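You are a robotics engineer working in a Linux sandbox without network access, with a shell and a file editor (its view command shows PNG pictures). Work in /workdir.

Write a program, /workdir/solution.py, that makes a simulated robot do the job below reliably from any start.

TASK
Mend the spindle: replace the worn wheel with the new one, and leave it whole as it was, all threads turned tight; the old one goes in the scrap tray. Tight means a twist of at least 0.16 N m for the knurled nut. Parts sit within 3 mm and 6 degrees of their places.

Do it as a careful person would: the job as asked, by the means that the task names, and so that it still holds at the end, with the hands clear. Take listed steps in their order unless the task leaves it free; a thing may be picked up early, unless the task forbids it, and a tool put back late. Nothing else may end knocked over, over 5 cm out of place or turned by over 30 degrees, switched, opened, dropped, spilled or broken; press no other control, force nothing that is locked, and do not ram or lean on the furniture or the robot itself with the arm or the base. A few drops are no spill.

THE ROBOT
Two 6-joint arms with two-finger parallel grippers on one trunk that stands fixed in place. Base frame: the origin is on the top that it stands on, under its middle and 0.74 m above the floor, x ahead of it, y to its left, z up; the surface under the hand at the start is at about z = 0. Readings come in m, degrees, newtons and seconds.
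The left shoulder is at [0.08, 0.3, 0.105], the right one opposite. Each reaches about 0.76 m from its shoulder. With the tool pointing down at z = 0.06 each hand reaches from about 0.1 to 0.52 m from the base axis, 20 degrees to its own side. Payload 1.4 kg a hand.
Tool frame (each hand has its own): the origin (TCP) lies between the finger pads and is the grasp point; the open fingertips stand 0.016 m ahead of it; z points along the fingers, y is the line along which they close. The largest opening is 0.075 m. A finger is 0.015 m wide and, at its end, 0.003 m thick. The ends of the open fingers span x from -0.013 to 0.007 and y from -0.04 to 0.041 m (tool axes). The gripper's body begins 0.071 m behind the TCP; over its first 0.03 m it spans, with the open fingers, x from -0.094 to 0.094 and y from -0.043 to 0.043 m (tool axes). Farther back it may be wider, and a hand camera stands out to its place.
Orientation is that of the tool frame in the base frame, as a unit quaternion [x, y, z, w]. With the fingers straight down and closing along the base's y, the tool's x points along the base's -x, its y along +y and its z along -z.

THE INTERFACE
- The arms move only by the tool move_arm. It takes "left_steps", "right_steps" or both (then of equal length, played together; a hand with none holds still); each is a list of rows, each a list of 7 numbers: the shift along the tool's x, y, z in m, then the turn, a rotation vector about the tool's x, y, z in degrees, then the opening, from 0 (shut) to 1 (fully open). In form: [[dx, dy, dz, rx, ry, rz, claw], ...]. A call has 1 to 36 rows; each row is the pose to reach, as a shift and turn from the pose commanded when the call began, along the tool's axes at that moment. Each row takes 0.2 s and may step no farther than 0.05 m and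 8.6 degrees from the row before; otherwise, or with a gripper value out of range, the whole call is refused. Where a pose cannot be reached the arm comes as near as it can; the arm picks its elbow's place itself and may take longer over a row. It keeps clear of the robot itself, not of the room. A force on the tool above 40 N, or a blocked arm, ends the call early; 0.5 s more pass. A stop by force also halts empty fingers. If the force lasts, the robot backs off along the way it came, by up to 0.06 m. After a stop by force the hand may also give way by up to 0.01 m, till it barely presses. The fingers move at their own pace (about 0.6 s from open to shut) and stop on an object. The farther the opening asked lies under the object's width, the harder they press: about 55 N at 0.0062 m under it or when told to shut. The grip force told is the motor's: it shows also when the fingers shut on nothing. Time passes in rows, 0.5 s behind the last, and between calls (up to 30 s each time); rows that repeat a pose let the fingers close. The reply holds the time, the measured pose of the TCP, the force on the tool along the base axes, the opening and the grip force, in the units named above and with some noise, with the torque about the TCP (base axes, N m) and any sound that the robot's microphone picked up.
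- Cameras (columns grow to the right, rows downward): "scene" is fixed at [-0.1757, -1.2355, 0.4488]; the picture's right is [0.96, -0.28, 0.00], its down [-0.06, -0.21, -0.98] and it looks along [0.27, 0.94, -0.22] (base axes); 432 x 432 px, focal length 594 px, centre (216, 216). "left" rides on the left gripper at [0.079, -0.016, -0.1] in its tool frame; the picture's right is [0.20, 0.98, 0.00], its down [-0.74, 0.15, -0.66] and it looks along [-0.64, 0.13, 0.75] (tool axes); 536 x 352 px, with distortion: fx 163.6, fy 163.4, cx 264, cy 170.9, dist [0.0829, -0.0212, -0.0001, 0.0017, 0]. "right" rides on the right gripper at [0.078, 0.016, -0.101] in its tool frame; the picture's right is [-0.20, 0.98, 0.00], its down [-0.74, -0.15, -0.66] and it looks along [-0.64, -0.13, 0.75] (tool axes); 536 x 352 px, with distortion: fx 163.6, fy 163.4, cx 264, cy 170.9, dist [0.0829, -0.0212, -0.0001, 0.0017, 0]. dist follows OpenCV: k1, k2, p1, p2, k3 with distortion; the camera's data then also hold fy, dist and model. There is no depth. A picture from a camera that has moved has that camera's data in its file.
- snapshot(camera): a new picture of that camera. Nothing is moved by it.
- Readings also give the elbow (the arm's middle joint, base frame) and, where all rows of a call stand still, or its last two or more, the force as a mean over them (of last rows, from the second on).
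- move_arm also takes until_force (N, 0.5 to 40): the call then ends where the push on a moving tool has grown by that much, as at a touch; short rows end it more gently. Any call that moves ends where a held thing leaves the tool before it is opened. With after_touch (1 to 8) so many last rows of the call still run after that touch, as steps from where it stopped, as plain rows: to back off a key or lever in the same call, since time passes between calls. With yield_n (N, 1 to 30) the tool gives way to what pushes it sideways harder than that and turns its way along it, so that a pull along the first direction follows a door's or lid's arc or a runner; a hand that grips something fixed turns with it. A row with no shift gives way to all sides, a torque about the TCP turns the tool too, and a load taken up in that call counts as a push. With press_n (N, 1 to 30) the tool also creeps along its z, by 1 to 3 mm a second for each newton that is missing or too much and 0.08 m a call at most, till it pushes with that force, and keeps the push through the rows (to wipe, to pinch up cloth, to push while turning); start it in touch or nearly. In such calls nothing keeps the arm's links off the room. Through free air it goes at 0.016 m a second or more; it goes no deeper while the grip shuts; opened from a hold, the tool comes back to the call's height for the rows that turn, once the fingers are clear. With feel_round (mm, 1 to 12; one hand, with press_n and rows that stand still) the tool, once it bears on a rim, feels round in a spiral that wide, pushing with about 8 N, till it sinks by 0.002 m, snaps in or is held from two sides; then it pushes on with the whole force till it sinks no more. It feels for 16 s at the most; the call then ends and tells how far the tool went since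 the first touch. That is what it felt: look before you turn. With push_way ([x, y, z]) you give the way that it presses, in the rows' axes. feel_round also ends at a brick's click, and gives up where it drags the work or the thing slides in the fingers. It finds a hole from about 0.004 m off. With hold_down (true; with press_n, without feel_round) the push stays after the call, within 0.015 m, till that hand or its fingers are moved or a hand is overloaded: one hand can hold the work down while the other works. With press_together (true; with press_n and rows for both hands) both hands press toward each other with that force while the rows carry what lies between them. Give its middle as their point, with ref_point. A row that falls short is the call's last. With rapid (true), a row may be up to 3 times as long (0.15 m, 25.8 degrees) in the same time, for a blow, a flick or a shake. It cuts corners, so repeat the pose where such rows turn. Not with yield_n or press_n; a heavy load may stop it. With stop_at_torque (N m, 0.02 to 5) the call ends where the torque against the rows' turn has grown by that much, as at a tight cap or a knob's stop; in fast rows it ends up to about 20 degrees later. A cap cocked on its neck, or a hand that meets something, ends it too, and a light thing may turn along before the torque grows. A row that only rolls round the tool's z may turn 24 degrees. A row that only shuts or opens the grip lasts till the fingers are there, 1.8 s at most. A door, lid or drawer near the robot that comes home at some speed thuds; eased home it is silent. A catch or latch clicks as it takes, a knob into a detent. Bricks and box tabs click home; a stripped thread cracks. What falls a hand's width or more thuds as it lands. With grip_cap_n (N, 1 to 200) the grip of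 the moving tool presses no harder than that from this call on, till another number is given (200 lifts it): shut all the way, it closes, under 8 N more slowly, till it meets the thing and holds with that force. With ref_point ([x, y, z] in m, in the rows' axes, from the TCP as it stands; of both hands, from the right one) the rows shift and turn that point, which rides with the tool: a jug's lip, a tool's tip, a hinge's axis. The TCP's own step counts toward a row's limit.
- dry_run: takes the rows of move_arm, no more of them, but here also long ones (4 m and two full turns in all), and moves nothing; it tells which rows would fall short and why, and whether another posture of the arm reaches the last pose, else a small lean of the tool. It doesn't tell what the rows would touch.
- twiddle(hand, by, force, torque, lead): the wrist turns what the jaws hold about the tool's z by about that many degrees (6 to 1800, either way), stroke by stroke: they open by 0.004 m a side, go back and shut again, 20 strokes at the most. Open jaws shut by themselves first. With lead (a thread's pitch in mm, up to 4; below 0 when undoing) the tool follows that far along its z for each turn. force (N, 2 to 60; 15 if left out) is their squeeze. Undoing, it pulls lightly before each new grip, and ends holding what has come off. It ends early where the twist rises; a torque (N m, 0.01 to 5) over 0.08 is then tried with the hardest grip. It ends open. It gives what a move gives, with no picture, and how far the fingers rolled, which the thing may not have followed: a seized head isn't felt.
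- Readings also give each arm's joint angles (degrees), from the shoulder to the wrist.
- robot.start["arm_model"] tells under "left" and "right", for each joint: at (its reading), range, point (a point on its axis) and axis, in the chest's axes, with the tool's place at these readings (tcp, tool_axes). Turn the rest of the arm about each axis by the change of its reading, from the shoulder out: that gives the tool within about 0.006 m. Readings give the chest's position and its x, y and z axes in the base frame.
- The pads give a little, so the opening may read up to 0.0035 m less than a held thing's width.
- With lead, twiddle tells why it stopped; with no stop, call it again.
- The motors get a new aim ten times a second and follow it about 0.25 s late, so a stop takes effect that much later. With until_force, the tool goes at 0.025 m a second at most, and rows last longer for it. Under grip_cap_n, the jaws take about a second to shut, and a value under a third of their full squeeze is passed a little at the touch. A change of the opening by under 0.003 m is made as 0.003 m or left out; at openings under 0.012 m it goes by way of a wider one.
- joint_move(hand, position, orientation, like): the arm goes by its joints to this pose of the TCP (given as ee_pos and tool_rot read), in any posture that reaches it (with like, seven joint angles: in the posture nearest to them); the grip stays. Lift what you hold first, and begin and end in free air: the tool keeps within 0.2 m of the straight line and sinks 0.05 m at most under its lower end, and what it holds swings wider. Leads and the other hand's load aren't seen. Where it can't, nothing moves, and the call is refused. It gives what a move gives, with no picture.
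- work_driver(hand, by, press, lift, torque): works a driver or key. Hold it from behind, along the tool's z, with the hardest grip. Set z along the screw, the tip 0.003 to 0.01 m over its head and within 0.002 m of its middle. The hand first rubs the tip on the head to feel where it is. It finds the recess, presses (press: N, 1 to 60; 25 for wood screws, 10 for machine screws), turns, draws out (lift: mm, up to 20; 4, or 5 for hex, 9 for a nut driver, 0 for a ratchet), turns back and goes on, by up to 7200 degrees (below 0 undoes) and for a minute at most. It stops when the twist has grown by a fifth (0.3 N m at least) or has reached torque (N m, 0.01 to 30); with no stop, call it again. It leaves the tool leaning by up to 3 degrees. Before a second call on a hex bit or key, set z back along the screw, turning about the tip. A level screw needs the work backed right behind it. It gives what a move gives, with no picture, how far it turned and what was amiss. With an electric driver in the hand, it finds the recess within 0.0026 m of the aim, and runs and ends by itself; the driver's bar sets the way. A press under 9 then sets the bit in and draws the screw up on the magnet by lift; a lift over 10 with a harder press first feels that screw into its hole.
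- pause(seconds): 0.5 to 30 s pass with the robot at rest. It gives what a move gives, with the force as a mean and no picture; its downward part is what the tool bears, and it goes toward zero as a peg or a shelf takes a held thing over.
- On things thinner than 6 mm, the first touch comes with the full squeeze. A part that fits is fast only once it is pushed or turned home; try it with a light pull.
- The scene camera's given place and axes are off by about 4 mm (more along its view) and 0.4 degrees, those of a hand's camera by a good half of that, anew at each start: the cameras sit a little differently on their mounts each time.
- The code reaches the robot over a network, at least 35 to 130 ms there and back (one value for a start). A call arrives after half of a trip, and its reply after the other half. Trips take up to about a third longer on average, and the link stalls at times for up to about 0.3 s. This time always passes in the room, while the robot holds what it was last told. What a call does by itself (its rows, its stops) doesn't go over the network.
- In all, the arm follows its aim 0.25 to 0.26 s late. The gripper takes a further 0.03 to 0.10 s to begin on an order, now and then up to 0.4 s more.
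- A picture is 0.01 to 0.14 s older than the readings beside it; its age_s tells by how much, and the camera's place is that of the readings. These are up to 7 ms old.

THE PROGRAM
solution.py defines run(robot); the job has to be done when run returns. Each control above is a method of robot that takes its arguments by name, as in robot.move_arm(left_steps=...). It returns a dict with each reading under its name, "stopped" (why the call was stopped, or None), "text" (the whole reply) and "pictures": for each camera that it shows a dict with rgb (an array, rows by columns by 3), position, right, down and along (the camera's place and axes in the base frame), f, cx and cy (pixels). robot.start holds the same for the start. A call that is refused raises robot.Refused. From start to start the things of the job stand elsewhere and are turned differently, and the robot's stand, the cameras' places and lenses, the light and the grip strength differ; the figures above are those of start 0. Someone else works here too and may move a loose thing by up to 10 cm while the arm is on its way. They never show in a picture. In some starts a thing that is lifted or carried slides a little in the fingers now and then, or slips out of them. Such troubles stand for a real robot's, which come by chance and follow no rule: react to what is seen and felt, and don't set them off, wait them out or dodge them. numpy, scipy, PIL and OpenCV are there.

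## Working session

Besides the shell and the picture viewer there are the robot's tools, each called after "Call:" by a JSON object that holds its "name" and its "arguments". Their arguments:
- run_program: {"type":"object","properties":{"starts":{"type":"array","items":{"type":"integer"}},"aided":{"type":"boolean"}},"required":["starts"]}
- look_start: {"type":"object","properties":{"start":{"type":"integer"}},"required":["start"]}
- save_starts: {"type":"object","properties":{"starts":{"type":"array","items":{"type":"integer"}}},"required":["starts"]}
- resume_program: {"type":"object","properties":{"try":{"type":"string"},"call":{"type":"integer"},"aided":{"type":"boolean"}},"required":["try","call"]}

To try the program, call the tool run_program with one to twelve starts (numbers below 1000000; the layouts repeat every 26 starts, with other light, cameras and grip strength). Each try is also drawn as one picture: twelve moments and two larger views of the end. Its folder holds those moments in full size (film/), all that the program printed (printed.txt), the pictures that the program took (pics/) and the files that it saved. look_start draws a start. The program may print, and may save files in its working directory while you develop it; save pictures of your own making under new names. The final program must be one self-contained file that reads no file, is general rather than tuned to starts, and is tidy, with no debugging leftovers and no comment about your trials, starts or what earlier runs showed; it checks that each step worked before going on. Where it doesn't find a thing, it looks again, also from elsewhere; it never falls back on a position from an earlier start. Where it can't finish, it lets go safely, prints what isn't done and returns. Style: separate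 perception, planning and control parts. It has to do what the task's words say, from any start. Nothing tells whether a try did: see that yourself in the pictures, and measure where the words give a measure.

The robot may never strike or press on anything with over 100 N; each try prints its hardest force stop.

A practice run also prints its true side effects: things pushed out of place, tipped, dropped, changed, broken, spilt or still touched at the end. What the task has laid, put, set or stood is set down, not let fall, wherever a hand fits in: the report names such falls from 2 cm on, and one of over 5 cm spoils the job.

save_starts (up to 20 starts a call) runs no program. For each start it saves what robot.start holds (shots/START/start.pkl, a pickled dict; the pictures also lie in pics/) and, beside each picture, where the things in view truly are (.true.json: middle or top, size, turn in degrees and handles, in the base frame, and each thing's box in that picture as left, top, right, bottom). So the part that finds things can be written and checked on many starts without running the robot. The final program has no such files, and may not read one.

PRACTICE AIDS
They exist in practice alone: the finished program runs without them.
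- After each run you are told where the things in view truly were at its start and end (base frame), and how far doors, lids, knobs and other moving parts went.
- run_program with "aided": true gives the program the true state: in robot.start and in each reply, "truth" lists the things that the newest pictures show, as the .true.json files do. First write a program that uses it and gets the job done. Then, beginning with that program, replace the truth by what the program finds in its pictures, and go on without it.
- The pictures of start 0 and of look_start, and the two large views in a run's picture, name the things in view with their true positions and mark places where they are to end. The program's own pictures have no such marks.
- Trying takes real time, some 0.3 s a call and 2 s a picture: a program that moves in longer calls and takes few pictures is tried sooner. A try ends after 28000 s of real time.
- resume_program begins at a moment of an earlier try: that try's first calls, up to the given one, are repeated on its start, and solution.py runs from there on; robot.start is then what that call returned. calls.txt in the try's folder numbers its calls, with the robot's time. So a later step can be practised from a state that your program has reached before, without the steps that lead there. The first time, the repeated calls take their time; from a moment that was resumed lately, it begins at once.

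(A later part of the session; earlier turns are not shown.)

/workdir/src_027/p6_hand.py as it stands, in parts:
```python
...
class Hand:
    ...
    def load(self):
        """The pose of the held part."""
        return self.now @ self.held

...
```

```bash
cd /workdir && cat x_torque.py; for s in 66 73 69; do grep " stroke " runs/027_start$s/notes.txt | sed -E 's/.*stroke ([0-9]+) (T|F)[a-z]+ .*, ([-0-9.]+)\]$/\1\2:\3/' | tr '\n' ' '; echo; grep tighten runs/027_start$s/notes.txt | tail -4; done; python3 - <<'EOF'
import pickle
L=pickle.load(open('/workdir/runs/027_start66/log.pkl','rb'))['log']
print(L[-1]['r']['text'])
for e in L[330:400]:
    for t in e['r'].get('truth',[]):
        if t['name']=='knurled nut' and e['name']=='snapshot': print(e['n'],t)
EOF
```

```text
def _mend(self):
    hand = self.hand
    low, high, lead = self.stroke_ends()
    h = NUT.seat + 0.0005
    y = (low + high) / 2 + 15
    hand.move(raised(standing(self.bench.spindle[:3, 3], y, h) @ grasp_on(NUT, 0, 12), 0.03))
    self.swing(y, h, rest=2); self.lookout.look_at_spindle(hand); self.swing(y, h, rest=2)
    hand.grip(NUT)
    for k, a in enumerate(list(np.arange(0, 40, 1.5)) + list(np.arange(39, -70, -1.5))):
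        self.swing(y + a, h, rest=2)
        r = hand.reply
        if k % 6 == 0: hand.look()
        note("tq", a, round(wrap(yaw_of(hand.now) + 180 - y), 1), r["right_wrist_torque"], r["right_wrist_force"], r["right_gripper_force"], tru("nut") if k % 6 == 0 else "")
    note(r["text"])
    hand.set_opening(NUT.gap)
    self.to_do = []
_Job.mend = _mend
0T:0.07 1T:0.02 2T:0.08 3T:0.04 4T:0.08 5T:0.02 6T:0.05 7T:0.05 8T:0.04 9T:0.08 10T:0.05 11T:0.07 12T:0.02 13T:0.05 14T:0.06 15T:0.05 16T:0.04 17T:0.05 18F:-0.02 
[378 710s]   tighten 13.5 11.3 0.02 [0.7, -0.4, -0.8] [0.01, -0.11, 0.27]
[379 710s]   tighten 15.0 12.7 0.02 [0.7, -0.3, -0.2] [0.05, -0.13, 0.25]
[380 711s]   tighten 16.5 13.9 0.02 [0.6, -0.1, -0.2] [0.05, -0.13, 0.29]
[381 712s]   tighten 18.0 14.7 0.02 [0.5, -0.8, -0.3] [-0.04, 0.12, 0.47]
0T:0.1 1T:0.06 2T:0.06 3T:0.09 4T:0.07 5T:0.05 6T:0.06 7T:0.08 8T:0.05 9T:0.01 10T:0.04 11T:0.05 12T:0.04 13T:0.06 14T:0.04 15T:0.03 16T:0.03 17T:0.05 18F:-0.04 
[381 692s]   tighten 12.0 9.8 -0.02 [0.9, -0.4, -0.5] [0.18, -0.2, 0.27]
[382 693s]   tighten 13.5 11.2 -0.02 [-0.2, -0.5, 0.3] [0.15, -0.16, 0.3]
[383 694s]   tighten 15.0 12.6 -0.02 [-0.4, -1.2, -1.9] [0.16, -0.2, 0.32]
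[384 695s]   tighten 16.5 12.8 -0.02 [1.6, 0.3, 0.5] [0.11, -0.24, 0.49]
0T:0.06 1T:0.02 2T:0.06 3T:0.1 4T:0.06 5T:0.08 6T:0.09 7T:0.06 8T:0.04 9T:0.06 10T:0.11 11T:0.07 12T:0.08 13T:0.01 14T:0.07 15T:0.01 16T:0.06 17T:0.06 18F:-0.02 
[467 904s]   tighten 28.5 27.1 0.01 [0.1, -0.3, -0.9] [-0.05, 0.18, 0.14]
[468 905s]   tighten 30.0 27.6 0.01 [1.3, 2.4, 0.4] [-0.09, 0.14, 0.21]
[469 906s]   tighten 31.5 28.5 0.01 [1.5, -0.1, 0.9] [-0.08, 0.09, 0.35]
[470 907s]   tighten 33.0 29.4 0.01 [2.0, 1.0, 1.9] [-0.06, 0.12, 0.53]
clock: 760.7
left_ee_pos: [0.2041, 0.4438, 0.2278]
left_tool_rot: [-0.391, 0.901, 0.071, 0.17]
left_wrist_force: [0.0, 0.1, -0.3]
left_wrist_torque: [-0.06, -0.01, -0.03]
left_width: 0.0749
left_gripper_force: 0.0
left_joint angles: [-45.0, -19.4, 0.0, 96.4, 81.7, 90.4, 1.8]
left_elbow: [0.012, 0.252, 0.3542]
right_ee_pos: [0.1926, -0.4397, 0.227]
right_tool_rot: [0.376, 0.913, -0.066, 0.143]
right_wrist_force: [-0.3, 1.0, -0.3]
right_wrist_torque: [0.0, 0.01, 0.0]
right_width: 0.0437
right_gripper_force: 0.0
right_joint angles: [-45.8, -18.8, 0.0, 95.7, 85.0, 90.4, -1.1]
right_elbow: [0.0151, -0.2529, 0.355]
right joints allow a turn about the tool's z of: [130.0, -130.0]
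chest position: [0.0, -0.0001, 0.105]
chest axes: [[1.0, 0.0, 0.0], [0.0, 1.0, 0.0], [0.0, 0.0, 1.0]]
341 {'name': 'knurled nut', 'centre': [0.2, -0.17, 0.13], 'size': [0.034, 0.034, 0.013], 'yaw': -90.0, 'tilt': 0, 'foot_top_z': [0.123, 0.136]}
354 {'name': 'knurled nut', 'centre': [0.2, -0.17, 0.128], 'size': [0.034, 0.034, 0.013], 'yaw': -90.0, 'tilt': 0, 'foot_top_z': [0.122, 0.135]}
368 {'name': 'knurled nut', 'centre': [0.2, -0.17, 0.127], 'size': [0.034, 0.034, 0.013], 'yaw': -38.0, 'tilt': 0, 'foot_top_z': [0.12, 0.133]}
384 {'name': 'knurled nut', 'centre': [0.2, -0.17, 0.127], 'size': [0.034, 0.034, 0.013], 'yaw': -49.0, 'tilt': 0, 'foot_top_z': [0.12, 0.133]}
395 {'name': 'knurled nut', 'centre': [0.2, -0.17, 0.127], 'size': [0.034, 0.034, 0.013], 'yaw': -49.0, 'tilt': 0, 'foot_top_z': [0.12, 0.133]}
397 {'name': 'knurled nut', 'centre': [0.2, -0.17, 0.127], 'size': [0.034, 0.034, 0.013], 'yaw': -49.0, 'tilt': 0, 'foot_top_z': [0.12, 0.133]}
399 {'name': 'knurled nut', 'centre': [0.2, -0.17, 0.127], 'size': [0.034, 0.034, 0.013], 'yaw': -49.0, 'tilt': 0, 'foot_top_z': [0.12, 0.133]}
```

```bash
cd /workdir && ls && wc -l src/*.py && cat src/p8_job.py
```

```text
Q.pkl
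a1.py
a2.py
a3.py
a4.py
a5.py
a6.py
a7.py
ckfix.py
d1.py
d2.py
d3.py
d4.py
dl.py
dm.py
dq.py
dv.py
e.py
ed.py
f1.py
f10.py
f11.py
f2.py
f3.py
f4.py
f5.py
f6.py
f7.py
f8.py
f9.py
g1.py
g2.py
g3.py
g4.py
g5.py
gv.pkl
h1.py
h2.py
hs.pkl
hv_gua.pkl
kin.py
mk.py
mont.py
nv.py
o1
o2
pics
rs.py
runs
seg.pkl
seg2.pkl
shots
sim.py
simall.sh
simg.py
sl.py
solution.py
src
src_007
src_011
src_013
src_023
src_027
start0
t1.py
t10.py
t11.py
t2.py
t3.py
t4.py
t5.py
t6.py
t7.py
t8.py
t9.py
tab.py
v
x_drag.py
x_dry.py
x_flip.py
x_one.py
x_torque.py
    39 src/base0.py
    60 src/dev.py
    13 src/e1.py
    31 src/e2.py
     9 src/e3.py
    18 src/e4.py
   110 src/p0_head.py
   109 src/p1_solids.py
   148 src/p2_things.py
   231 src/p3_vision.py
   260 src/p4_find.py
   426 src/p5_plan.py
   242 src/p6_hand.py
   177 src/p7_lookout.py
   345 src/p8_job.py
    77 src/x1.py
  2295 total
class Job:
    """The steps of the repair."""

    STEPS = ((GUARD, "table"), (NUT, "table"), (FLANGE, "table"), (WORN_WHEEL, "tray"),
             (NEW_WHEEL, "spindle"), (FLANGE, "spindle"), (NUT, "spindle"), (GUARD, "spindle"))
    NUT_FREE = NUT.seat + THREAD_LENGTH
    TIGHT = 0.45

    def __init__(self, robot):
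        self.bench = Bench()
        left, right = self.hands = [Hand(robot, side, self.bench) for side in ("left", "right")]
        left.other, right.other = right, left
        self.bench.arms = [left.arm, right.arm]
        self.lookout = Lookout(robot, self.hands, self.bench)
        self.hand = right
        self.to_do = list(self.STEPS)

    def mend(self):
        self.lookout.survey()
        while self.to_do:
            self.bring(*self.to_do[0])
            del self.to_do[0]

    def bring(self, part, goal):
        for _ in range(12):
            try:
                checkpoint(self); note("STEP", part.name, goal)  #dbg
                if self.hand.part is None:
                    self.take(part, goal)
                if not self.hand.part.upside_down:
                    return {"table": self.park, "tray": self.scrap, "spindle": self.mount}[goal]()
                self.turn_over()
            except Trouble as trouble:
                print(f"Trouble: {trouble}.")
                note("TROUBLE", trouble)  #dbg
                self.back_off()
        raise Trouble(f"the {part.name} could not be brought to the {goal}")

    def back_off(self):
        """Bring the hand straight up out of the work."""
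        hand = self.hand
        if hand.part is None and hand.opening == 0:
            hand.set_opening(hand.width + 0.012)
        lowest = hand.now[2, 3] - 0.02 if hand.part is None else hand.load[2, 3]
        lift = (CLEAR if self.bench.from_shaft(hand.now) < 0.05 else TRAY_HOVER) - lowest
        if lift > 0.006:
            hand.move(raised(hand.now, lift), 0.04)

    def take(self, part, goal):
        """Take a part off the spindle or up from where it lies."""
        bench = self.bench
        for thing in (TRAY, part) if goal == "tray" else (part,):
            if thing.name in bench.lost:
                self.lookout.seek(bench.as_it_lies(thing))
        part = bench.as_it_lies(part)
        tool = self.reach(part, "rim" if part.upside_down else goal)
        hand, place = self.hand, bench.place_of(part)
        if part is NUT and part.name in bench.stack:
            self.unscrew()
            hand.held = inverse(grasp_on(NUT, 0, NUT.tilts[0]))
        else:
            hand.settle(tool)
            hand.grip(part)
            hand.held = hand.holding(part, tool, place).held
        hand.part = part
        bench.forget(part)
        hand.move(raised(hand.now, place[2, 3] + rise_over(bench, part, place) - hand.load[2, 3]), 0.04)
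        self.lookout.look(hand)
        note("  took", hand.side, hand.width, fmt(hand.held), tru(part.name))  #dbg

    def reach(self, part, goal):
        """Bring the open fingers round a part; gives the tool's pose for the grip."""
        def shift():
            if part.name in self.bench.stack:
                self.lookout.look_at_spindle(hand)
                return np.zeros(3)
            return apply(self.lookout.look_at(hand, part) - place, part.pad * EZ)

        for _ in range(3):
            place, plan = self.bench.place_of(part), plan_grasp(self.hands, self.bench, part, goal)
            if plan is None:
                self.draw_out(part)
                continue
            hand, tool = plan
            on_spindle = part.name in self.bench.stack
            rise = max(HOVER, CLEAR + 0.02 - tool[2, 3]) if on_spindle else rise_over(self.bench, part, place)
            self.bring_in(hand, raised(tool, rise), part.gap)
            moved = shift()
            if np.linalg.norm(moved) > 0.006:
                continue
            hand.settle(raised(pose(moved) @ tool, rise - 0.005), 0.002)
            if not hand.move(pose(moved) @ tool, until_force=GENTLE):
                hand.barred.append(hand.solve(tool))
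                break
            moved = shift()
            if np.linalg.norm(moved) < 0.012:
                return pose(moved) @ tool
            self.back_off()
        raise Trouble(f"the fingers did not get round the {part.name}")

    def bring_in(self, hand, tool, opening):
        self.hand = hand
        hand.other.rest()
        hand.opening = opening
        hand.travel(tool)

    def draw_out(self, part):
        """With the fingertips on its top, draw a fallen part out of a corner or from its rim onto a face."""
        plan = plan_draw(self.hands, self.bench, part) if part.name in self.bench.loose else None
        if plan is None:
            raise Trouble(f"no hand gets at the {part.name}")
        (hand, tool, way), top = plan, top_of(part, self.bench.place_of(part))
        self.bring_in(hand, raised(tool, HOVER), 0.002)
        tool = pose(top_of(part, self.lookout.look_at(hand, part)) - top) @ tool
        note("DRAW", hand.side, fmt(tool), way)  #dbg
        if apart(raised(tool, HOVER), hand.now)[0] < 0.012:
            hand.drag(tool, way)
            hand.move(raised(hand.now, HOVER))
            self.lookout.miss(part, self.lookout.look(hand))
        if part.name in self.bench.lost:
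            self.lookout.seek(part)

    def carry_to_free_spot(self, goal):
        """Carry the held part over a spot that the camera shows to be bare; gives its pose there, or None."""
        hand = self.hand
        for _ in range(3):
            spot = plan_landing(hand, hand.joints, goal)
            if spot is None:
                break
            hand.travel(raised(spot, HOVER) @ inverse(hand.held))
            taken = covered_table(self.lookout.look(hand), around(spot[:3, 3], hand.part.radius + 0.012))
            note("  park", fmt(spot), taken.sum())  #dbg
            if taken.sum() < 4:
                return spot
            self.bench.bare &= ~taken
        return None

    def park(self):
        spot = self.carry_to_free_spot("table")
        if spot is None:
            raise Trouble(f"there is no free spot for the {self.hand.part.name}")
        self.set_down(spot, HOVER)

    def turn_over(self):
        """Stand the held part on its rim, and roll it on between loose fingers until it tips onto its other face."""
        hand, spot = self.hand, self.carry_to_free_spot("rim")
        if spot is None:
            return self.park()
        hand.drag(spot @ inverse(hand.held), DRAW * radial(heading(spot[:3, 2])), grip_cap_n=1.5)
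        hand.look(); note("ROLLED", hand.width, fmt(hand.now), hand.reply[hand.side + "_wrist_force"], tru(hand.part.name))  #dbg
        self.leave(turned_over(hand.part), standing(apply(hand.now, PAD)), HOVER)

    def scrap(self):
        hand, bench = self.hand, self.bench
        for _ in range(3):
            if TRAY.name in bench.lost:
                self.lookout.seek(TRAY)
                hand.other.rest()
            tray = bench.place_of(TRAY)
            spot = plan_landing(hand, hand.joints, "tray")
            if spot is None:
                break
            hand.travel(raised(spot, TRAY_HOVER) @ inverse(hand.held))
            moved = (self.lookout.look_at(hand, TRAY) - tray)[:3, 3]
            if np.linalg.norm(moved) < 0.025:
                if not lies_in_tray(bench, self.set_down(pose(moved) @ spot, TRAY_HOVER)):
                    raise Trouble("the worn wheel is not in the tray")
                return
        self.park()
        raise Trouble("this hand does not get to the tray")

    def set_down(self, spot, rise):
        """Stand the held part on a spot; gives where it is seen afterwards."""
        hand = self.hand
        hand.touch_down(spot @ inverse(hand.held))
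        return self.leave(hand.part, standing(hand.load[:3, 3], yaw_of(hand.load), spot[2, 3]), rise)

    def leave(self, part, place, rise):
        self.bench.enter(part, place)
        self.hand.let_go(self.hand.part)
        self.hand.move(raised(self.hand.now, rise))
        return self.lookout.look_at(self.hand, part)

    def mount(self):
        """Put the held part on its seat on the spindle."""
        hand, part = self.hand, self.hand.part
        seat = plan_landing(hand, hand.joints, "spindle")
        if seat is None or not self.thread_on(raised(seat, -part.seat)):
            self.back_off()
            self.park()
            raise Trouble(f"the {part.name} did not go on the spindle")
        self.bench.enter_on_spindle(part, hand.load[2, 3])
        if part is NUT:
            self.screw_down()
        else:
            hand.let_go(part)
        hand.move(raised(hand.now, max(0.025, CLEAR + 0.015 - hand.now[2, 3])))
        if self.lookout.height_on_spindle(hand, part) > part.seat + 0.002:
            raise Trouble(f"the {part.name} is not down on its seat")
        self.bench.enter_on_spindle(part, part.seat)

    def thread_on(self, axis):
        """Lead the held part down over the shaft or the pins as far as it slides. False if it won't go."""
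        def tool_at(height, aside=(0, 0), yaw=0.0):
            return axis @ standing(aside, yaw, height) @ inverse(self.hand.held)

        self.hand.travel(tool_at(CLEAR + 0.004))
        self.lookout.look_at_spindle(self.hand)
        for _ in range(3):
            self.line_up(tool_at)
            if self.slide_down(tool_at):
                return True
        return False

    def line_up(self, tool_at):
        """Bring the held part, by sight, to just over where it enters."""
        hand, entry = self.hand, self.hand.part.entry
        hand.move(tool_at(entry + 0.012), 0.04)
        for height in (0.008, 0.005, 0.004, 0.003, 0.003):
            self.lookout.look_at_spindle(hand)
            distance, angle = apart(tool_at(hand.load[2, 3]) @ hand.held, hand.load)
            if height < 0.005 and distance < 0.0008 and angle < 1.2:
                return
            hand.creep(tool_at(entry + height))

    def slide_down(self, tool_at):
        """Lower the held part in short steps, and wiggle it where it sticks. False if it doesn't get down."""
        hand, part = self.hand, self.hand.part
        bottom = self.NUT_FREE if part is NUT else part.seat
        wiggles = [0.006, 0.0045, 0.003]
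        for depth in (0.0, 0.004):
            hand.creep(tool_at(part.entry - depth))
        for _ in range(25):
            aim = max(hand.load[2, 3] - 0.009, bottom - 0.005)
            hand.move(tool_at(aim), 0.025)
            note("  in", round(aim, 4), fmt(inverse(self.bench.spindle) @ hand.load), hand.reply[hand.side + "_wrist_force"])  #dbg
            if aim > bottom - 0.002 and hand.load[2, 3] < aim + 0.005:
                continue
            self.lookout.look_at_spindle(hand)
            if hand.load[2, 3] < bottom + 0.0025:
                hand.move(tool_at(hand.load[2, 3] - 0.002), rest=0)
                return True
            if not wiggles:
                break
            size, height = wiggles.pop(), hand.load[2, 3] - 0.0045
            note("WIGGLE", size)  #dbg
            hand.follow([hand.solve(tool_at(height, size * radial(angle), 700 * size * np.sin(np.radians(1.5 * angle))))
                         for angle in range(0, 721, 45)])
        return False

    def swing(self, yaw, height, step=7.5, **options):
        """Turn the hand about the shaft, as for a nut with its foot at that height. False if it stopped short."""
        hand = self.hand
        grasp = grasp_on(NUT, 0, NUT.tilts[0]) if hand.part is None else inverse(hand.held)
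        turned = wrap(yaw - 180 - yaw_of(hand.now))
        yaws = np.linspace(yaw - turned, yaw, int(abs(turned) / step) + 2)[1:]
        return hand.follow([hand.solve(standing(self.bench.spindle[:3, 3], y, height) @ grasp) for y in yaws], **options)

    def stroke_ends(self):
        yaws = stroke_yaws(self.hand, self.bench)
        if len(yaws) < 5:
            raise Trouble("there is no room to turn the nut")
        return yaws[0], yaws[-1], (yaws[-1] - yaws[0]) / 360 * PITCH

    def unscrew(self):
        """Undo the nut stroke by stroke, until it comes up at a light pull."""
        hand, (low, high, lead) = self.hand, self.stroke_ends()
        height = self.bench.stack[NUT.name][1]
        for stroke in range(int(2 * THREAD_LENGTH / lead)):
            self.swing(low, height, rest=1)
            if stroke % 4 == 0:
                height = self.lookout.height_on_spindle(hand, NUT)
            hand.grip(NUT)
            height = min(height + lead, self.NUT_FREE)
            self.swing(high, height)
            if height > self.NUT_FREE - 0.0013:
                before = hand.now[2, 3]
                self.swing(high, height + 0.008, rest=1)
                note("  pull", stroke, round(hand.now[2, 3] - before, 4))  #dbg
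                if hand.now[2, 3] - before > 0.0045:
                    return
                self.swing(high, height)
            hand.let_go(NUT)
        raise Trouble("the nut did not come off")

    def screw_down(self):
        """Run the held nut down its thread and turn it tight."""
        hand, (low, high, lead) = self.hand, self.stroke_ends()
        height = self.NUT_FREE
        for stroke in range(int(2 * THREAD_LENGTH / lead)):
            press = 0.003 if height > self.NUT_FREE - 0.002 else 0.0
            ran_free = self.swing(low, height - lead - press, stop_at_torque=0.2)
            note("  stroke", stroke, ran_free, round(height, 4), hand.width, hand.reply[hand.side + "_wrist_force"], hand.reply[hand.side + "_wrist_torque"])  #dbg
            hand.let_go(NUT)
            height = max(height - lead, NUT.seat)
            self.swing(high, height, rest=1)
            if stroke % 3 == 0 or not ran_free:
                height = self.lookout.height_on_spindle(hand, NUT)
            if stroke == 0 and height < NUT.seat + THREAD_LENGTH / 3:
                self.bench.enter_on_spindle(turned_over(NUT), height)
                raise Trouble("the thread does not take the nut this way up")
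            if not ran_free and height < NUT.seat + 0.002 and self.tighten(height):
                return
            hand.grip(NUT, 15)
        raise Trouble("the nut did not get tight")

    def tighten(self, height):
        """Turn the nut on in small steps until it resists enough. False if it keeps turning."""
        hand = self.hand
        start, idle = yaw_of(hand.now) + 180, hand.twist
        hand.grip(NUT)
        for turned in np.arange(1.5, 50, 1.5):
            self.swing(start - turned, height)
            note("  tighten", turned, round(wrap(start - 180 - yaw_of(hand.now)), 1), idle, hand.reply[hand.side + "_wrist_force"], hand.reply[hand.side + "_wrist_torque"])  #dbg
            if hand.twist > self.TIGHT:
                hand.let_go(NUT)
                return True
        return False

    def put_down_here(self):
        hand = self.hand
        if hand.part is not None:
            hand.move(raised(hand.now, -0.004 - hand.load[2, 3]), until_force=GENTLE / 2)
            hand.let_go(hand.part)

    def withdraw(self):
        """Put down what is still held and take the hands out of the way."""
        steps = [self.back_off, self.park, self.put_down_here] if self.hand.part is not None else []
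        steps += [self.back_off] if self.bench.spindle is not None else []
        for step in steps + [self.hand.rest, self.hand.other.rest]:
            try:
                step()
            except (Trouble, self.hand.robot.Refused) as trouble:
                print(f"While withdrawing: {trouble}.")


def run(robot):
    job = Job(robot)
    try:
        job.mend()
        print("The new wheel is on, the nut is tight, the guard is back and the worn wheel lies in the scrap tray.")
    except (Trouble, robot.Refused) as trouble:
        print(f"Stopped: {trouble}.")
        print("Not done: " + ", ".join(f"{part.name} to the {goal}" for part, goal in job.to_do) + ".")
    job.withdraw()
```

```bash
cd /workdir && cat src/p6_hand.py
```

```text
# ======================================================================================
# Control
# ======================================================================================

# The push at which a move that may meet something is ended, in N.
GENTLE = 20


class Trouble(Exception):
    """A step did not work out."""


class NoWay(Trouble):
    """The arm does not get where it should go."""


class Hand:
    """One arm with its gripper and camera.

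    The arm's base and joints are not quite where the robot tells. `told` is the arm in the robot's terms, as are
    `read` and `aim`; `arm`, `now` and all targets are true, as far as the camera has shown.
    `gripped` is the part between the fingers. Once it moves with the hand it is also `part`, in the pose `held`.
    """

    def __init__(self, robot, side, bench):
        self.robot, self.side, self.bench = robot, side, bench
        self.told = Arm(robot.start["arm_model"][side], robot.start["chest position"])
        self.arm = copy(self.told)
        self.reply = robot.start
        self.aim = self.read
        self.offset = self.usual_offset = np.zeros(6)
        self.bearings, self.barred = [], []
        self.opening = FULL_OPENING
        self.mount = inverse(self.read) @ Picture(robot.start["pictures"][side]).given
        self.gripped = self.part = self.held = self.other = None

    @property
    def read(self):
        return pose(self.reply[self.side + "_ee_pos"],
                    Rotation.from_quat(self.reply[self.side + "_tool_rot"]).as_matrix())

    @property
    def width(self):
        return self.reply[self.side + "_width"]

    @property
    def twist(self):
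        """The torque on the tool about the upright, in N m."""
        return self.reply[self.side + "_wrist_torque"][2]

    @property
    def joints(self):
        return self.told.joints(self.read) + self.offset

    @property
    def now(self):
        return self.arm.tool(self.joints)

    @property
    def load(self):
        """The pose of the held part."""
        return self.now @ self.held

    @property
    def outward(self):
        return np.sign(self.arm.base[1])

    @property
    def at_rest(self):
        return self.arm.posture(45 * self.outward, 0.2, 0.23, 20)

    def holding(self, part, tool, place):
        """This hand as it would be after taking a part from its place with the tool in that pose."""
        twin = copy(self)
        twin.bench = self.bench.without(part)
        twin.part, twin.held = part, inverse(tool) @ (place if part is GUARD else turned_to(place, yaw_of(tool) + 180))
        return twin

    def solve(self, tool):
        joints = self.arm.joints(tool)
        if joints is None:
            raise NoWay(f"a pose is out of the {self.side} arm's reach")
        return joints

    def look(self):
        picture = Picture(self.robot.snapshot(camera=self.side)["pictures"][self.side])
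        return hand_view(picture, self.now, self.mount, self.width)

    def recalibrate(self):
        """Place the arm's base and joints so that they agree with all its bearings on the spindle."""
        frame, offsets = calibrate(self.told, self.bearings)
        change = self.bench.spindle @ inverse(frame)
        self.arm.base = apply(change, self.told.base)
        self.offset = self.usual_offset = np.array([yaw_of(change), *offsets])

    def anchor(self, seen):
        """Take over where the camera sees the spindle now; this holds until the arm travels."""
        readings, tool = self.told.joints(self.read), inverse(self.mount @ seen)
        self.bearings.append((readings, tool))
        self.recalibrate()
        self.offset = self.solve(self.bench.spindle @ tool) - readings

    def slack(self, joints):
        return -99.0 if joints is None else self.arm.slack(joints - self.offset)

    def limited(self, joints, slack):
        """Rows of joint angles, kept that far inside the joints' ranges."""
        return np.clip(joints, self.arm.low + self.offset + slack, self.arm.high + self.offset - slack)

    def tool_balls(self, opening=None, loaded=False):
        if not loaded or self.part is None:
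            return gripper_balls(opening or max(self.opening, self.width), self.mount[:3, 3])
        balls, load = self.tool_balls(self.part.width), part_balls(self.part)
        return np.vstack([balls, np.column_stack([apply(self.held, load[:, :3]), load[:, 3]])])

    def clearance(self, joints, on_tool, skip=(), floor=0.0):
        """For rows of joint angles: the smallest gap between this arm and anything else, the other arm resting."""
        tool, links = self.arm.balls(joints, on_tool)
        other = np.concatenate(self.other.arm.balls(self.other.at_rest, self.other.tool_balls()), axis=1)[0]
        balls = np.concatenate([tool, links[:, :9]], axis=1)
        points = balls[..., :3]
        gaps = np.min([self.bench.distance(points, skip), from_balls(points, other) - 0.02, points[..., 2] - floor], 0)
        # The arm's own shape is well known, so a gap to it counts fourfold.
        own = 4 * (from_balls(tool[..., :3], links[:, 5:]) - tool[..., 3] - 0.012)
        return np.minimum((gaps - balls[..., 3]).min(1), own.min(1))

    def send(self, aims, **options):
        """Move through poses in the robot's terms. False if it stopped short."""
        for first in range(0, len(aims), 36):
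            ways = [inverse(self.aim) @ aim for aim in aims[first:first + 36]]
            rows = [[*way[:3, 3].tolist(), *turn_of(way).tolist(), float(self.opening / FULL_OPENING)] for way in ways]
            self.reply = self.robot.move_arm(**{self.side + "_steps": rows}, **options)
            self.aim = aims[first:first + 36][-1]
            distance, angle = apart(self.aim, self.read)
            if self.reply["stopped"] or "out of reach" in self.reply["text"] or distance > 0.03 or angle > 8:
                note("STOP", self.side, self.reply["stopped"], round(distance, 4), round(angle, 1))  #dbg
                self.stay_here()
                return False
        return True

    def stay_here(self):
        """After a stop the commanded pose, from which all rows count, is not known exactly; command it anew."""
        self.aim = self.read
        with suppress(self.robot.Refused):
            self.reply = self.robot.joint_move(
                hand=self.side, position=self.reply[self.side + "_ee_pos"],
                orientation=self.reply[self.side + "_tool_rot"], like=self.reply[self.side + "_joint angles"])
            note("  resync", apart(self.aim, self.read), self.width)  #dbg

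    def follow(self, path, rest=0, **options):
        """Move through true joint angles, then stand for `rest` rows. False if it stopped short."""
        aims = [self.aim]
        for aim in self.told.chain(self.limited(path, 0.7) - self.offset)[0]:
            aims += between(aims[-1], aim, 0.048, 8.4)
        arrived = self.send(aims[1:] + aims[-1:] * rest, **options)
        if self.gripped is not None and self.width < 0.6 * self.gripped.width:
            name, self.gripped, self.part = self.gripped.name, None, None
            self.bench.lost[name] = self.now[:3, 3]
            raise Trouble(f"the {name} slipped out of the fingers")
        return arrived

    def move(self, target, speed=0.06, rest=1, **options):
        """Move straight to a pose."""
        return self.follow([self.solve(step) for step in between(self.now, target, speed * 0.2, 6)], rest, **options)

    def creep(self, target):
        """Make a short move, aiming beyond the pose by as much as the joints' friction holds back."""
        point = PAD if self.part is None else self.held[:3, 3]
        lag = apply(self.aim, point) - apply(self.read, point)
        self.move(pose(0.75 * np.clip(lag, -0.003, 0.003)) @ target, 0.02)

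    def settle(self, target, tolerance=0.0008):
        for _ in range(3):
            if apart(target, self.now)[0] > tolerance:
                self.creep(target)

    def travel(self, target):
        """Go to a pose or to joint angles by a way that keeps clear of everything."""
        self.offset = self.usual_offset
        goal = self.solve(target) if np.ndim(target) == 2 else target
        for _ in range(3):
            if np.abs(goal - self.joints).max() < 1.5:
                return
            route = plan_route(self, self.joints, goal)
            if route is None:
                raise NoWay(f"the {self.side} arm finds no free way")
            if self.follow(self.paced(np.concatenate([joint_steps(a, b, 0.5) for a, b in zip(route, route[1:])])), 1):
                return
        raise NoWay(f"the {self.side} arm was stopped on its way")

    def paced(self, path):
        """Thin a dense path out to one entry a row, easing in and out."""
        tools = self.arm.chain(path)[0]
        turns = Rotation.from_matrix(tools[:, :3, :3])
        steps = np.maximum(np.linalg.norm(np.diff(tools[:, :3, 3], axis=0), axis=1) / 0.03,
                           np.degrees((turns[:-1].inv() * turns[1:]).magnitude()) / 7)
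        rows = np.concatenate([[0], np.cumsum(steps)])
        speeds = np.array([0.3, 0.7] + [1] * max(0, int(np.ceil(rows[-1])) - 2) + [0.7, 0.3])
        return path[np.minimum(np.searchsorted(rows, np.cumsum(speeds) / speeds.sum() * rows[-1]), len(path) - 1)]

    def rest(self):
        self.travel(self.at_rest)

    def set_opening(self, opening, **options):
        self.opening, self.gripped = opening, None
        self.send([self.aim], **options)

    def grip(self, part, force=200):
        """Shut the fingers on a part; open them again if they are not on it."""
        self.set_opening(0.0, grip_cap_n=force)
        if not -0.004 < self.width - part.width < 0.002:
            note("grip width", self.width)  #dbg
            self.set_opening(max(part.gap, min(self.width + 0.006, FULL_OPENING)))
            self.bench.lost[part.name] = self.now[:3, 3]
            raise Trouble(f"the fingers missed the {part.name}")
        self.gripped = part

    def touch_down(self, target):
        """Lower the tool, from just over the pose `target`, until it or the held part bears on something."""
        self.move(raised(target, 0.008))
        for height in np.arange(0.004, -0.02, -0.003):
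            if not self.follow([self.solve(raised(target, height))]):
                break
            if self.read[2, 3] - self.aim[2, 3] > 0.0045:
                note("  down", round(height, 3), fmt(self.load if self.part else self.now), self.reply[self.side + "_wrist_force"])  #dbg
                self.follow([self.solve(raised(target, height + 0.003))])
                return
        raise Trouble(f"the {self.side} hand felt nothing under it")

    def drag(self, start, way, **options):
        """Bear down lightly at a pose, by aiming under it, and move sideways by `way`."""
        self.move(raised(start, 0.01))
        self.settle(raised(start, 0.01))
        pressed = raised(start, -0.014)
        self.move(pressed, 0.02)
        self.follow([self.solve(step) for step in between(pressed, pose(way) @ pressed, 0.003, 6)], 1, **options)

    def let_go(self, part):
        self.part = None
        self.set_opening(part.gap)
```

```bash
cd /workdir && cat src/p0_head.py src/p1_solids.py src/p2_things.py
```

```text
"""Replace the worn wheel of the deburring spindle.

The file has five parts: geometry, models of the things, perception, planning and control.
Lengths are in metres and angles in degrees, unless a name or comment says otherwise.
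"""
from collections import namedtuple
from contextlib import suppress
from copy import copy
from functools import cached_property
from itertools import product

import cv2
import numpy as np
from scipy.ndimage import binary_erosion, distance_transform_edt, gaussian_filter1d, maximum_filter1d
from scipy.optimize import least_squares
from scipy.sparse.csgraph import dijkstra
from scipy.spatial import ConvexHull
from scipy.spatial.transform import Rotation

# ======================================================================================
# Geometry
# ======================================================================================

EX, EY, EZ = np.eye(3)


def unit(v):
    return v / np.maximum(np.linalg.norm(v, axis=-1, keepdims=True), 1e-12)


def dot(a, b):
    return np.sum(a * b, axis=-1)


def wrap(angle):
    return (angle + 180) % 360 - 180


def heading(v):
    return np.degrees(np.arctan2(v[..., 1], v[..., 0]))


def radial(angle):
    a = np.radians(angle)
    return np.stack([np.cos(a), np.sin(a), 0 * a], axis=-1)


def turn(vector):
    return Rotation.from_rotvec(vector, degrees=True).as_matrix()


def turn_of(matrix):
    return Rotation.from_matrix(matrix[:3, :3]).as_rotvec(degrees=True)


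def pose(place=(0, 0, 0), axes=np.eye(3)):
    matrix = np.eye(4)
    matrix[:3, :3], matrix[:3, 3] = axes, place
    return matrix


def inverse(p):
    return pose(-p[:3, 3] @ p[:3, :3], p[:3, :3].T)


def apply(p, points):
    return np.asarray(points) @ p[:3, :3].T + p[:3, 3]


def motion(shift, rotation, pivot):
    """The rigid motion that turns about the pivot and then shifts."""
    axes = turn(rotation)
    return pose(np.add(shift, pivot) - axes @ pivot, axes)


def standing(place, yaw=0.0, height=0.0):
    return pose((place[0], place[1], height), turn(yaw * EZ))


def raised(p, height):
    return pose(height * EZ) @ p


def yaw_of(p):
    return heading(p[:3, 0])


def turned_to(p, yaw):
    """The pose turned about its own z axis to that yaw."""
    return p @ standing((0, 0), yaw - yaw_of(p))


def lean(p):
    return np.degrees(np.arccos(np.clip(p[2, 2], -1, 1)))


def apart(a, b):
    """The distance and the angle between two poses."""
    return np.linalg.norm(a[:3, 3] - b[:3, 3]), np.linalg.norm(turn_of(inverse(a) @ b))


def between(a, b, step, step_angle):
    """Poses on the straight way from a (left out) to b."""
    distance, angle = apart(a, b)
    count = max(1, int(np.ceil(max(distance / step, angle / step_angle))))
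    way = inverse(a) @ b
    rotation = turn_of(way)
    return [a @ pose(way[:3, 3] * s, turn(rotation * s)) for s in np.arange(1, count + 1) / count]


# ======================================================================================
# Models: the things as sets of simple solids
# ======================================================================================


def edge_rows(points, tangent, face_a, face_b):
    """Samples of an edge: the point, the edge's direction and the normals of its two faces."""
    return np.stack(np.broadcast_arrays(points, tangent, face_a, face_b), axis=1)


def spread(low, high, spacing):
    count = max(1, int(round(abs(high - low) / spacing)))
    return low + (high - low) * (np.arange(count) + 0.5) / count


def tube_crossings(eye, rays, radius):
    """Where rays enter and leave an endless upright tube; inf and -inf if they miss it."""
    a = dot(rays[:, :2], rays[:, :2]) + 1e-12
    b = rays[:, :2] @ eye[:2]
    root = b * b - a * (eye[:2] @ eye[:2] - radius ** 2)
    half = np.where(root > 0, np.sqrt(np.abs(root)), -np.inf)
    return (-b - half) / a, (-b + half) / a


class Cylinder:
    """An upright cylinder with rounded rims. Its trust is the weight of its edges in a fit."""

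    def __init__(self, colour, radius, low, high, fillet=0.0, at=(0, 0), trust=1.0):
        self.colour, self.radius, self.low, self.high = colour, radius, low, high
        self.fillet, self.centre, self.trust = fillet, np.array([*at, 0.0]), trust

    def rim(self, radius, z, outward, upward, spacing):
        out = radial(spread(-180, 180, np.degrees(spacing / radius)))
        return edge_rows(self.centre + radius * out + z * EZ, np.cross(EZ, out), outward * out, upward * EZ)

    def edges(self, eye, spacing):
        radius, low, high = self.radius - self.fillet, self.low + self.fillet, self.high - self.fillet
        rows = [self.rim(radius, high, 1, 1, spacing), self.rim(radius, low, 1, -1, spacing)]
        away = np.linalg.norm((eye - self.centre)[:2])
        if away > self.radius and high - low > spacing:
            for side in (-1, 1):
                out = radial(heading(eye - self.centre) + side * np.degrees(np.arccos(self.radius / away)))
                points = self.centre + radius * out + np.outer(spread(low, high, spacing), EZ)
                across = 0.3 * np.cross(EZ, out)
                rows.append(edge_rows(points, EZ, out + across, out - across))
        return np.concatenate(rows)

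    def hit(self, eye, rays):
        near, far = tube_crossings(eye - self.centre, rays, self.radius)
        ends = (np.array([[self.low], [self.high]]) - eye[2]) / (rays[:, 2] + 1e-12)
        near, far = np.maximum(near, ends.min(0)), np.minimum(far, ends.max(0))
        return np.where((near < far) & (near > 0), near, np.inf)


class Wall(Cylinder):
    """A piece of a thin tube, reaching `span` to either side of +x."""

    def __init__(self, colour, radius, bore, low, high, span):
        super().__init__(colour, radius, low, high)
        self.bore, self.span = bore, span

    def edges(self, eye, spacing):
        rows = np.concatenate([super().edges(eye, spacing), self.rim(self.bore, self.low, -1, -1, spacing)])
        rows = [rows[(np.abs(heading(rows[:, 0])) < self.span) & (rows[:, 0, 2] < self.high)]]
        heights = np.outer(spread(self.low, self.high, spacing), EZ)
        for side in (-1, 1):
            out = radial(side * self.span)
            for radius, outward in ((self.radius, 1), (self.bore, -1)):
                rows.append(edge_rows(radius * out + heights, EZ, outward * out, side * np.cross(EZ, out)))
        return np.concatenate(rows)

    def hit(self, eye, rays):
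        reach = np.array(tube_crossings(eye, rays, self.radius) + tube_crossings(eye, rays, self.bore))
        points = eye + np.clip(reach, -9, 9)[..., None] * rays
        on_wall = (np.abs(heading(points)) < self.span) & (points[..., 2] > self.low) & (points[..., 2] < self.high)
        return np.where(on_wall & (reach > 0), reach, np.inf).min(0)


class Hull:
    """A convex solid that only hides what lies behind it."""

    def __init__(self, corners):
        self.planes = ConvexHull(corners).equations

    def hit(self, eye, rays):
        slope = rays @ self.planes[:, :3].T + 1e-12
        reach = -(self.planes[:, :3] @ eye + self.planes[:, 3]) / slope
        near = np.where(slope < 0, reach, -np.inf).max(1)
        far = np.where(slope > 0, reach, np.inf).min(1)
        return np.where((near < far) & (near > 0), near, np.inf)


class Box(Hull):
    """A box round the z axis with rounded edges."""

    def __init__(self, colour, half_x, half_y, low, high, fillet=0.0, trust=1.0):
        self.colour, self.fillet, self.trust = colour, fillet, trust
        self.centre, self.half = (low + high) / 2 * EZ, np.array([half_x, half_y, (high - low) / 2])
        super().__init__(self.centre + self.half * (2 * np.array(list(np.ndindex(2, 2, 2))) - 1))

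    def edges(self, eye, spacing):
        core, rows = self.half - self.fillet, []
        for along, a, b in ((EX, EY, EZ), (EY, EZ, EX), (EZ, EX, EY)):
            line = np.outer(spread(-core @ along, core @ along, spacing), along)
            for face_a, face_b in ((a, b), (a, -b), (-a, b), (-a, -b)):
                rows.append(edge_rows(self.centre + core * (face_a + face_b) + line, along, face_a, face_b))
        return np.concatenate(rows)


# The spindle's frame lies on the table under the shaft; the guard is open toward its -x.
HOUSING_TOP = 0.063
SHAFT_TOP = 0.136
PIN_TOP = 0.084
PINS = ((0.016, 0.0501), (0.016, -0.0501))
PITCH = 0.0015
THREAD_LENGTH = 0.009
HOUSING = [
    Box("housing", 0.060, 0.070, -0.01, HOUSING_TOP, 0.002),
    Box("housing", 0.062, 0.092, 0.0, 0.006, 0.0005, trust=0.6),
    Cylinder("housing", 0.019, 0.064, 0.074, trust=2),
    Cylinder("housing", 0.006, 0.06, 0.118, trust=0.3),
    Cylinder("housing", 0.005, 0.1, SHAFT_TOP, 0.001, trust=0.3),
    *(Cylinder("housing", 0.004, 0.06, PIN_TOP, at=pin, trust=0) for pin in PINS),
]

# What a search looks for first: a patch of this colour and radius at this height. Then it tries the yaws.
Mark = namedtuple("Mark", "colour radius height yaws")
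Thing = namedtuple("Thing", "name solids mark")
# A part's frame lies in the middle of its foot. On the spindle the foot meets the shaft or the pins at the height
# `entry` and rests at `seat`. The pads take the part where it is `width` wide, `pad` over its foot, from the
# opening `gap` and with the tool leaning by one of `tilts`.
Part = namedtuple("Part", "name solids mark radius height entry seat width pad gap tilts upside_down", defaults=[False])

GUARD = Part(
    "guard",
    [Cylinder("orange", 0.0392, 0.0811, 0.0842, 0.0003), Wall("orange", 0.039, 0.0365, 0.0, 0.082, 122.9),
     Cylinder("dark", 0.0126, 0.089, 0.1056, 0.0015, trust=0.5),
     *(Cylinder("orange", 0.0091, 0.0, 0.0137, 0.0005, at=pin, trust=2) for pin in PINS),
     *(Cylinder("orange", 0.0047, 0.0137, 0.0138, at=pin, trust=6) for pin in PINS)],
    Mark("orange", 0.039, 0.084, range(0, 360, 30)),
    radius=0.062, height=0.106, entry=PIN_TOP, seat=0.064, width=0.026, pad=0.097, gap=0.044, tilts=(25, 30, 35))
NUT = Part(
    "nut",
    [Cylinder("brass", 0.01655, 0.0, 0.0132, 0.0013), Cylinder("hole", 0.0055, 0.0132, 0.0133, trust=0.5)],
    Mark("brass", 0.017, 0.013, [0]),
    radius=0.017, height=0.013, entry=SHAFT_TOP, seat=0.120, width=0.034, pad=0.0105, gap=0.05, tilts=(12, 17, 22))
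FLANGE = Part(
    "flange",
    [Cylinder("steel", 0.019, 0.0035, 0.0036), Cylinder("steel", 0.01275, 0.0036, 0.0141, 0.0005),
     Cylinder("dark", 0.006, 0.0141, 0.0142, trust=0.7), Cylinder("mirror", 0.019, 0.0, 0.0001, trust=0.5)],
    Mark("steel", 0.015, 0.014, [0]),
    radius=0.019, height=0.014, entry=SHAFT_TOP, seat=0.106, width=0.026, pad=0.014, gap=0.036, tilts=(17, 22, 27))
WORN_WHEEL = Part(
    "worn wheel",
    [Cylinder("dark", 0.0268, 0.0, 0.03, 0.0015, trust=0.2), Cylinder("dark", 0.0268, 0.028, 0.032, 0.0015),
     Cylinder("dark", 0.0118, 0.032, 0.0321, trust=2)],
    Mark("dark", 0.027, 0.032, [0]),
    radius=0.027, height=0.032, entry=SHAFT_TOP, seat=0.074, width=0.054, pad=0.017, gap=0.07, tilts=(20, 26, 32))
NEW_WHEEL = WORN_WHEEL._replace(
    name="new wheel", mark=Mark("red", 0.027, 0.032, [0]), tilts=(20, 26, 32, 14, 38),
    solids=[Cylinder("red", 0.0269, 0.0, 0.032, 0.0015), Cylinder("steel", 0.0118, 0.032, 0.0321)])
STACK = (WORN_WHEEL, FLANGE, NUT, GUARD)
UPSIDE_DOWN = (
    NUT._replace(upside_down=True, pad=0.016),
    FLANGE._replace(upside_down=True, width=0.038, pad=0.014, gap=0.054,
                    solids=[Cylinder("steel", 0.019, 0.0139, 0.014), Cylinder("dark", 0.006, 0.014, 0.0141, trust=3)]))


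def turned_over(part):
    return next(other for other in STACK + UPSIDE_DOWN if other.name == part.name and other is not part)


def faces(thing):
    """The ways up of a thing that a picture tells apart."""
    return (thing, turned_over(thing)) if thing.name == FLANGE.name else (thing,)


def spindle_solids(stack):
    solids = list(HOUSING)
    for part, height in stack:
        for solid in map(copy, part.solids):
            solid.low, solid.high = solid.low + height, solid.high + height
            solids.append(solid)
    return solids


SPINDLE = Thing("spindle", spindle_solids((part, part.seat) for part in STACK),
                GUARD.mark._replace(height=GUARD.seat + GUARD.mark.height))
TRAY = Thing("tray", [Box("yellow", 0.075, 0.055, 0.0, 0.03, 0.002)], Mark("yellow", 0.07, 0.02, range(0, 180, 30)))
TRAY_FLOOR = 0.004

# The leaflet's frame lies in the middle of its front foot edge; the sheet leans back toward +x.
LEAFLET_TOP = np.array([0.134, 0.0, 0.265])
LEAFLET_HALF = 0.21
LEAFLET = [Hull([np.add(corner, side * LEAFLET_HALF * EY) for side in (-1, 1)
                 for corner in ((0, 0, -0.001), LEAFLET_TOP, (0.193, 0, -0.001))])]

# The gripper, in the tool's frame.
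FULL_OPENING = 0.075
PAD = np.array([-0.001, 0.0, 0.008])
FINGERTIP = np.array([0.001, 0.0, 0.016])
# Straight stretches of the open fingers' outline as the hand cameras see it (mm), and their outer side along y.
FINGER_EDGES = (
    ((6.3, -41.2, 13), (6.2, -43.0, 3), -1), ((2.4, 43.2, 13), (2.2, 45.2, 3), 1),
    ((7.4, -42.9, -8), (7.4, -55.7, -40), -1), ((1.9, 47.8, -8), (2.0, 61.1, -40), 1),
    ((-21.2, -39.0, 3), (-55.0, -41.4, -35), 1), ((-21.8, 38.3, 3), (-55.6, 40.6, -35), -1),
)


def gripper_solids(opening):
    finger = [(x, y, 0.017) for x in (0.007, -0.004) for y in (-0.001, 0.003)]
    finger += [(x, y, -0.07) for x in (0.007, -0.08) for y in (-0.001, 0.026)] + [(0.007, 0.026, -0.045)]
    fingers = [Hull([(x, side * (opening / 2 + y), z) for x, y, z in finger]) for side in (-1, 1)]
    return fingers + [Hull([(x, y, z) for x in (-0.095, 0.007) for y in (-0.05, 0.05) for z in (-0.062, -0.2)])]


def gripper_balls(opening, camera):
    """Balls (x, y, z, radius) that cover the gripper and its camera."""
    finger = ((0.001, 0.001, 0.013, 0.003), (-0.003, 0.003, 0.0, 0.006), (-0.022, 0.004, -0.012, 0.008),
              (0.0, 0.007, -0.018, 0.008), (-0.005, 0.012, -0.042, 0.014), (-0.04, 0.01, -0.04, 0.014),
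              (-0.008, 0.012, -0.066, 0.016), (-0.045, 0.012, -0.07, 0.016), (-0.08, 0.012, -0.07, 0.016))
    balls = [(x, side * (opening / 2 + y), z, r) for x, y, z, r in finger for side in (-1, 1)]
    balls += [(-0.008, 0, -0.075, 0.014), (-0.08, 0, -0.075, 0.014), (-0.044, 0, -0.1, 0.04),
              (-0.044, 0, -0.14, 0.032), (-0.044, 0, -0.17, 0.036), (*camera, 0.024),
              (0.045, 0.7 * camera[1], -0.115, 0.014), (0.012, 0.3 * camera[1], -0.125, 0.014)]
    return np.array(balls)


def half_height(part, place):
    """How high the middle of a round part is over its lowest point, if it is turned as in the pose `place`."""
    return part.radius * np.linalg.norm(place[:2, 2]) + part.height / 2 * abs(place[2, 2])


def is_round(thing):
    return len(thing.mark.yaws) == 1


def is_tipped(place):
    return lean(place) > 18


def top_of(part, place):
    """Where a fingertip from above bears on a part that lies there."""
    radius, half = part.solids[0].radius, part.mark.height / 2
    return apply(place, half * EZ) + EZ / max(np.linalg.norm(place[:2, 2]) / radius, abs(place[2, 2]) / half)


def part_balls(part):
    """Balls (x, y, z, radius) that cover a part."""
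    if part is GUARD:
        balls = [(0, 0, 0.045, 0.045)] + [(*pin, 0.009, 0.011) for pin in PINS]
        return np.array(balls + [(*(0.031 * out[:2]), z, 0.012)
                                 for out in radial(np.arange(0, 360, 45)) for z in (0.01, 0.076)])
    size = part.height / 2
    return np.array([(*((part.radius - 0.8 * size) * out[:2]), size, size) for out in radial(np.arange(0, 360, 45))])
```

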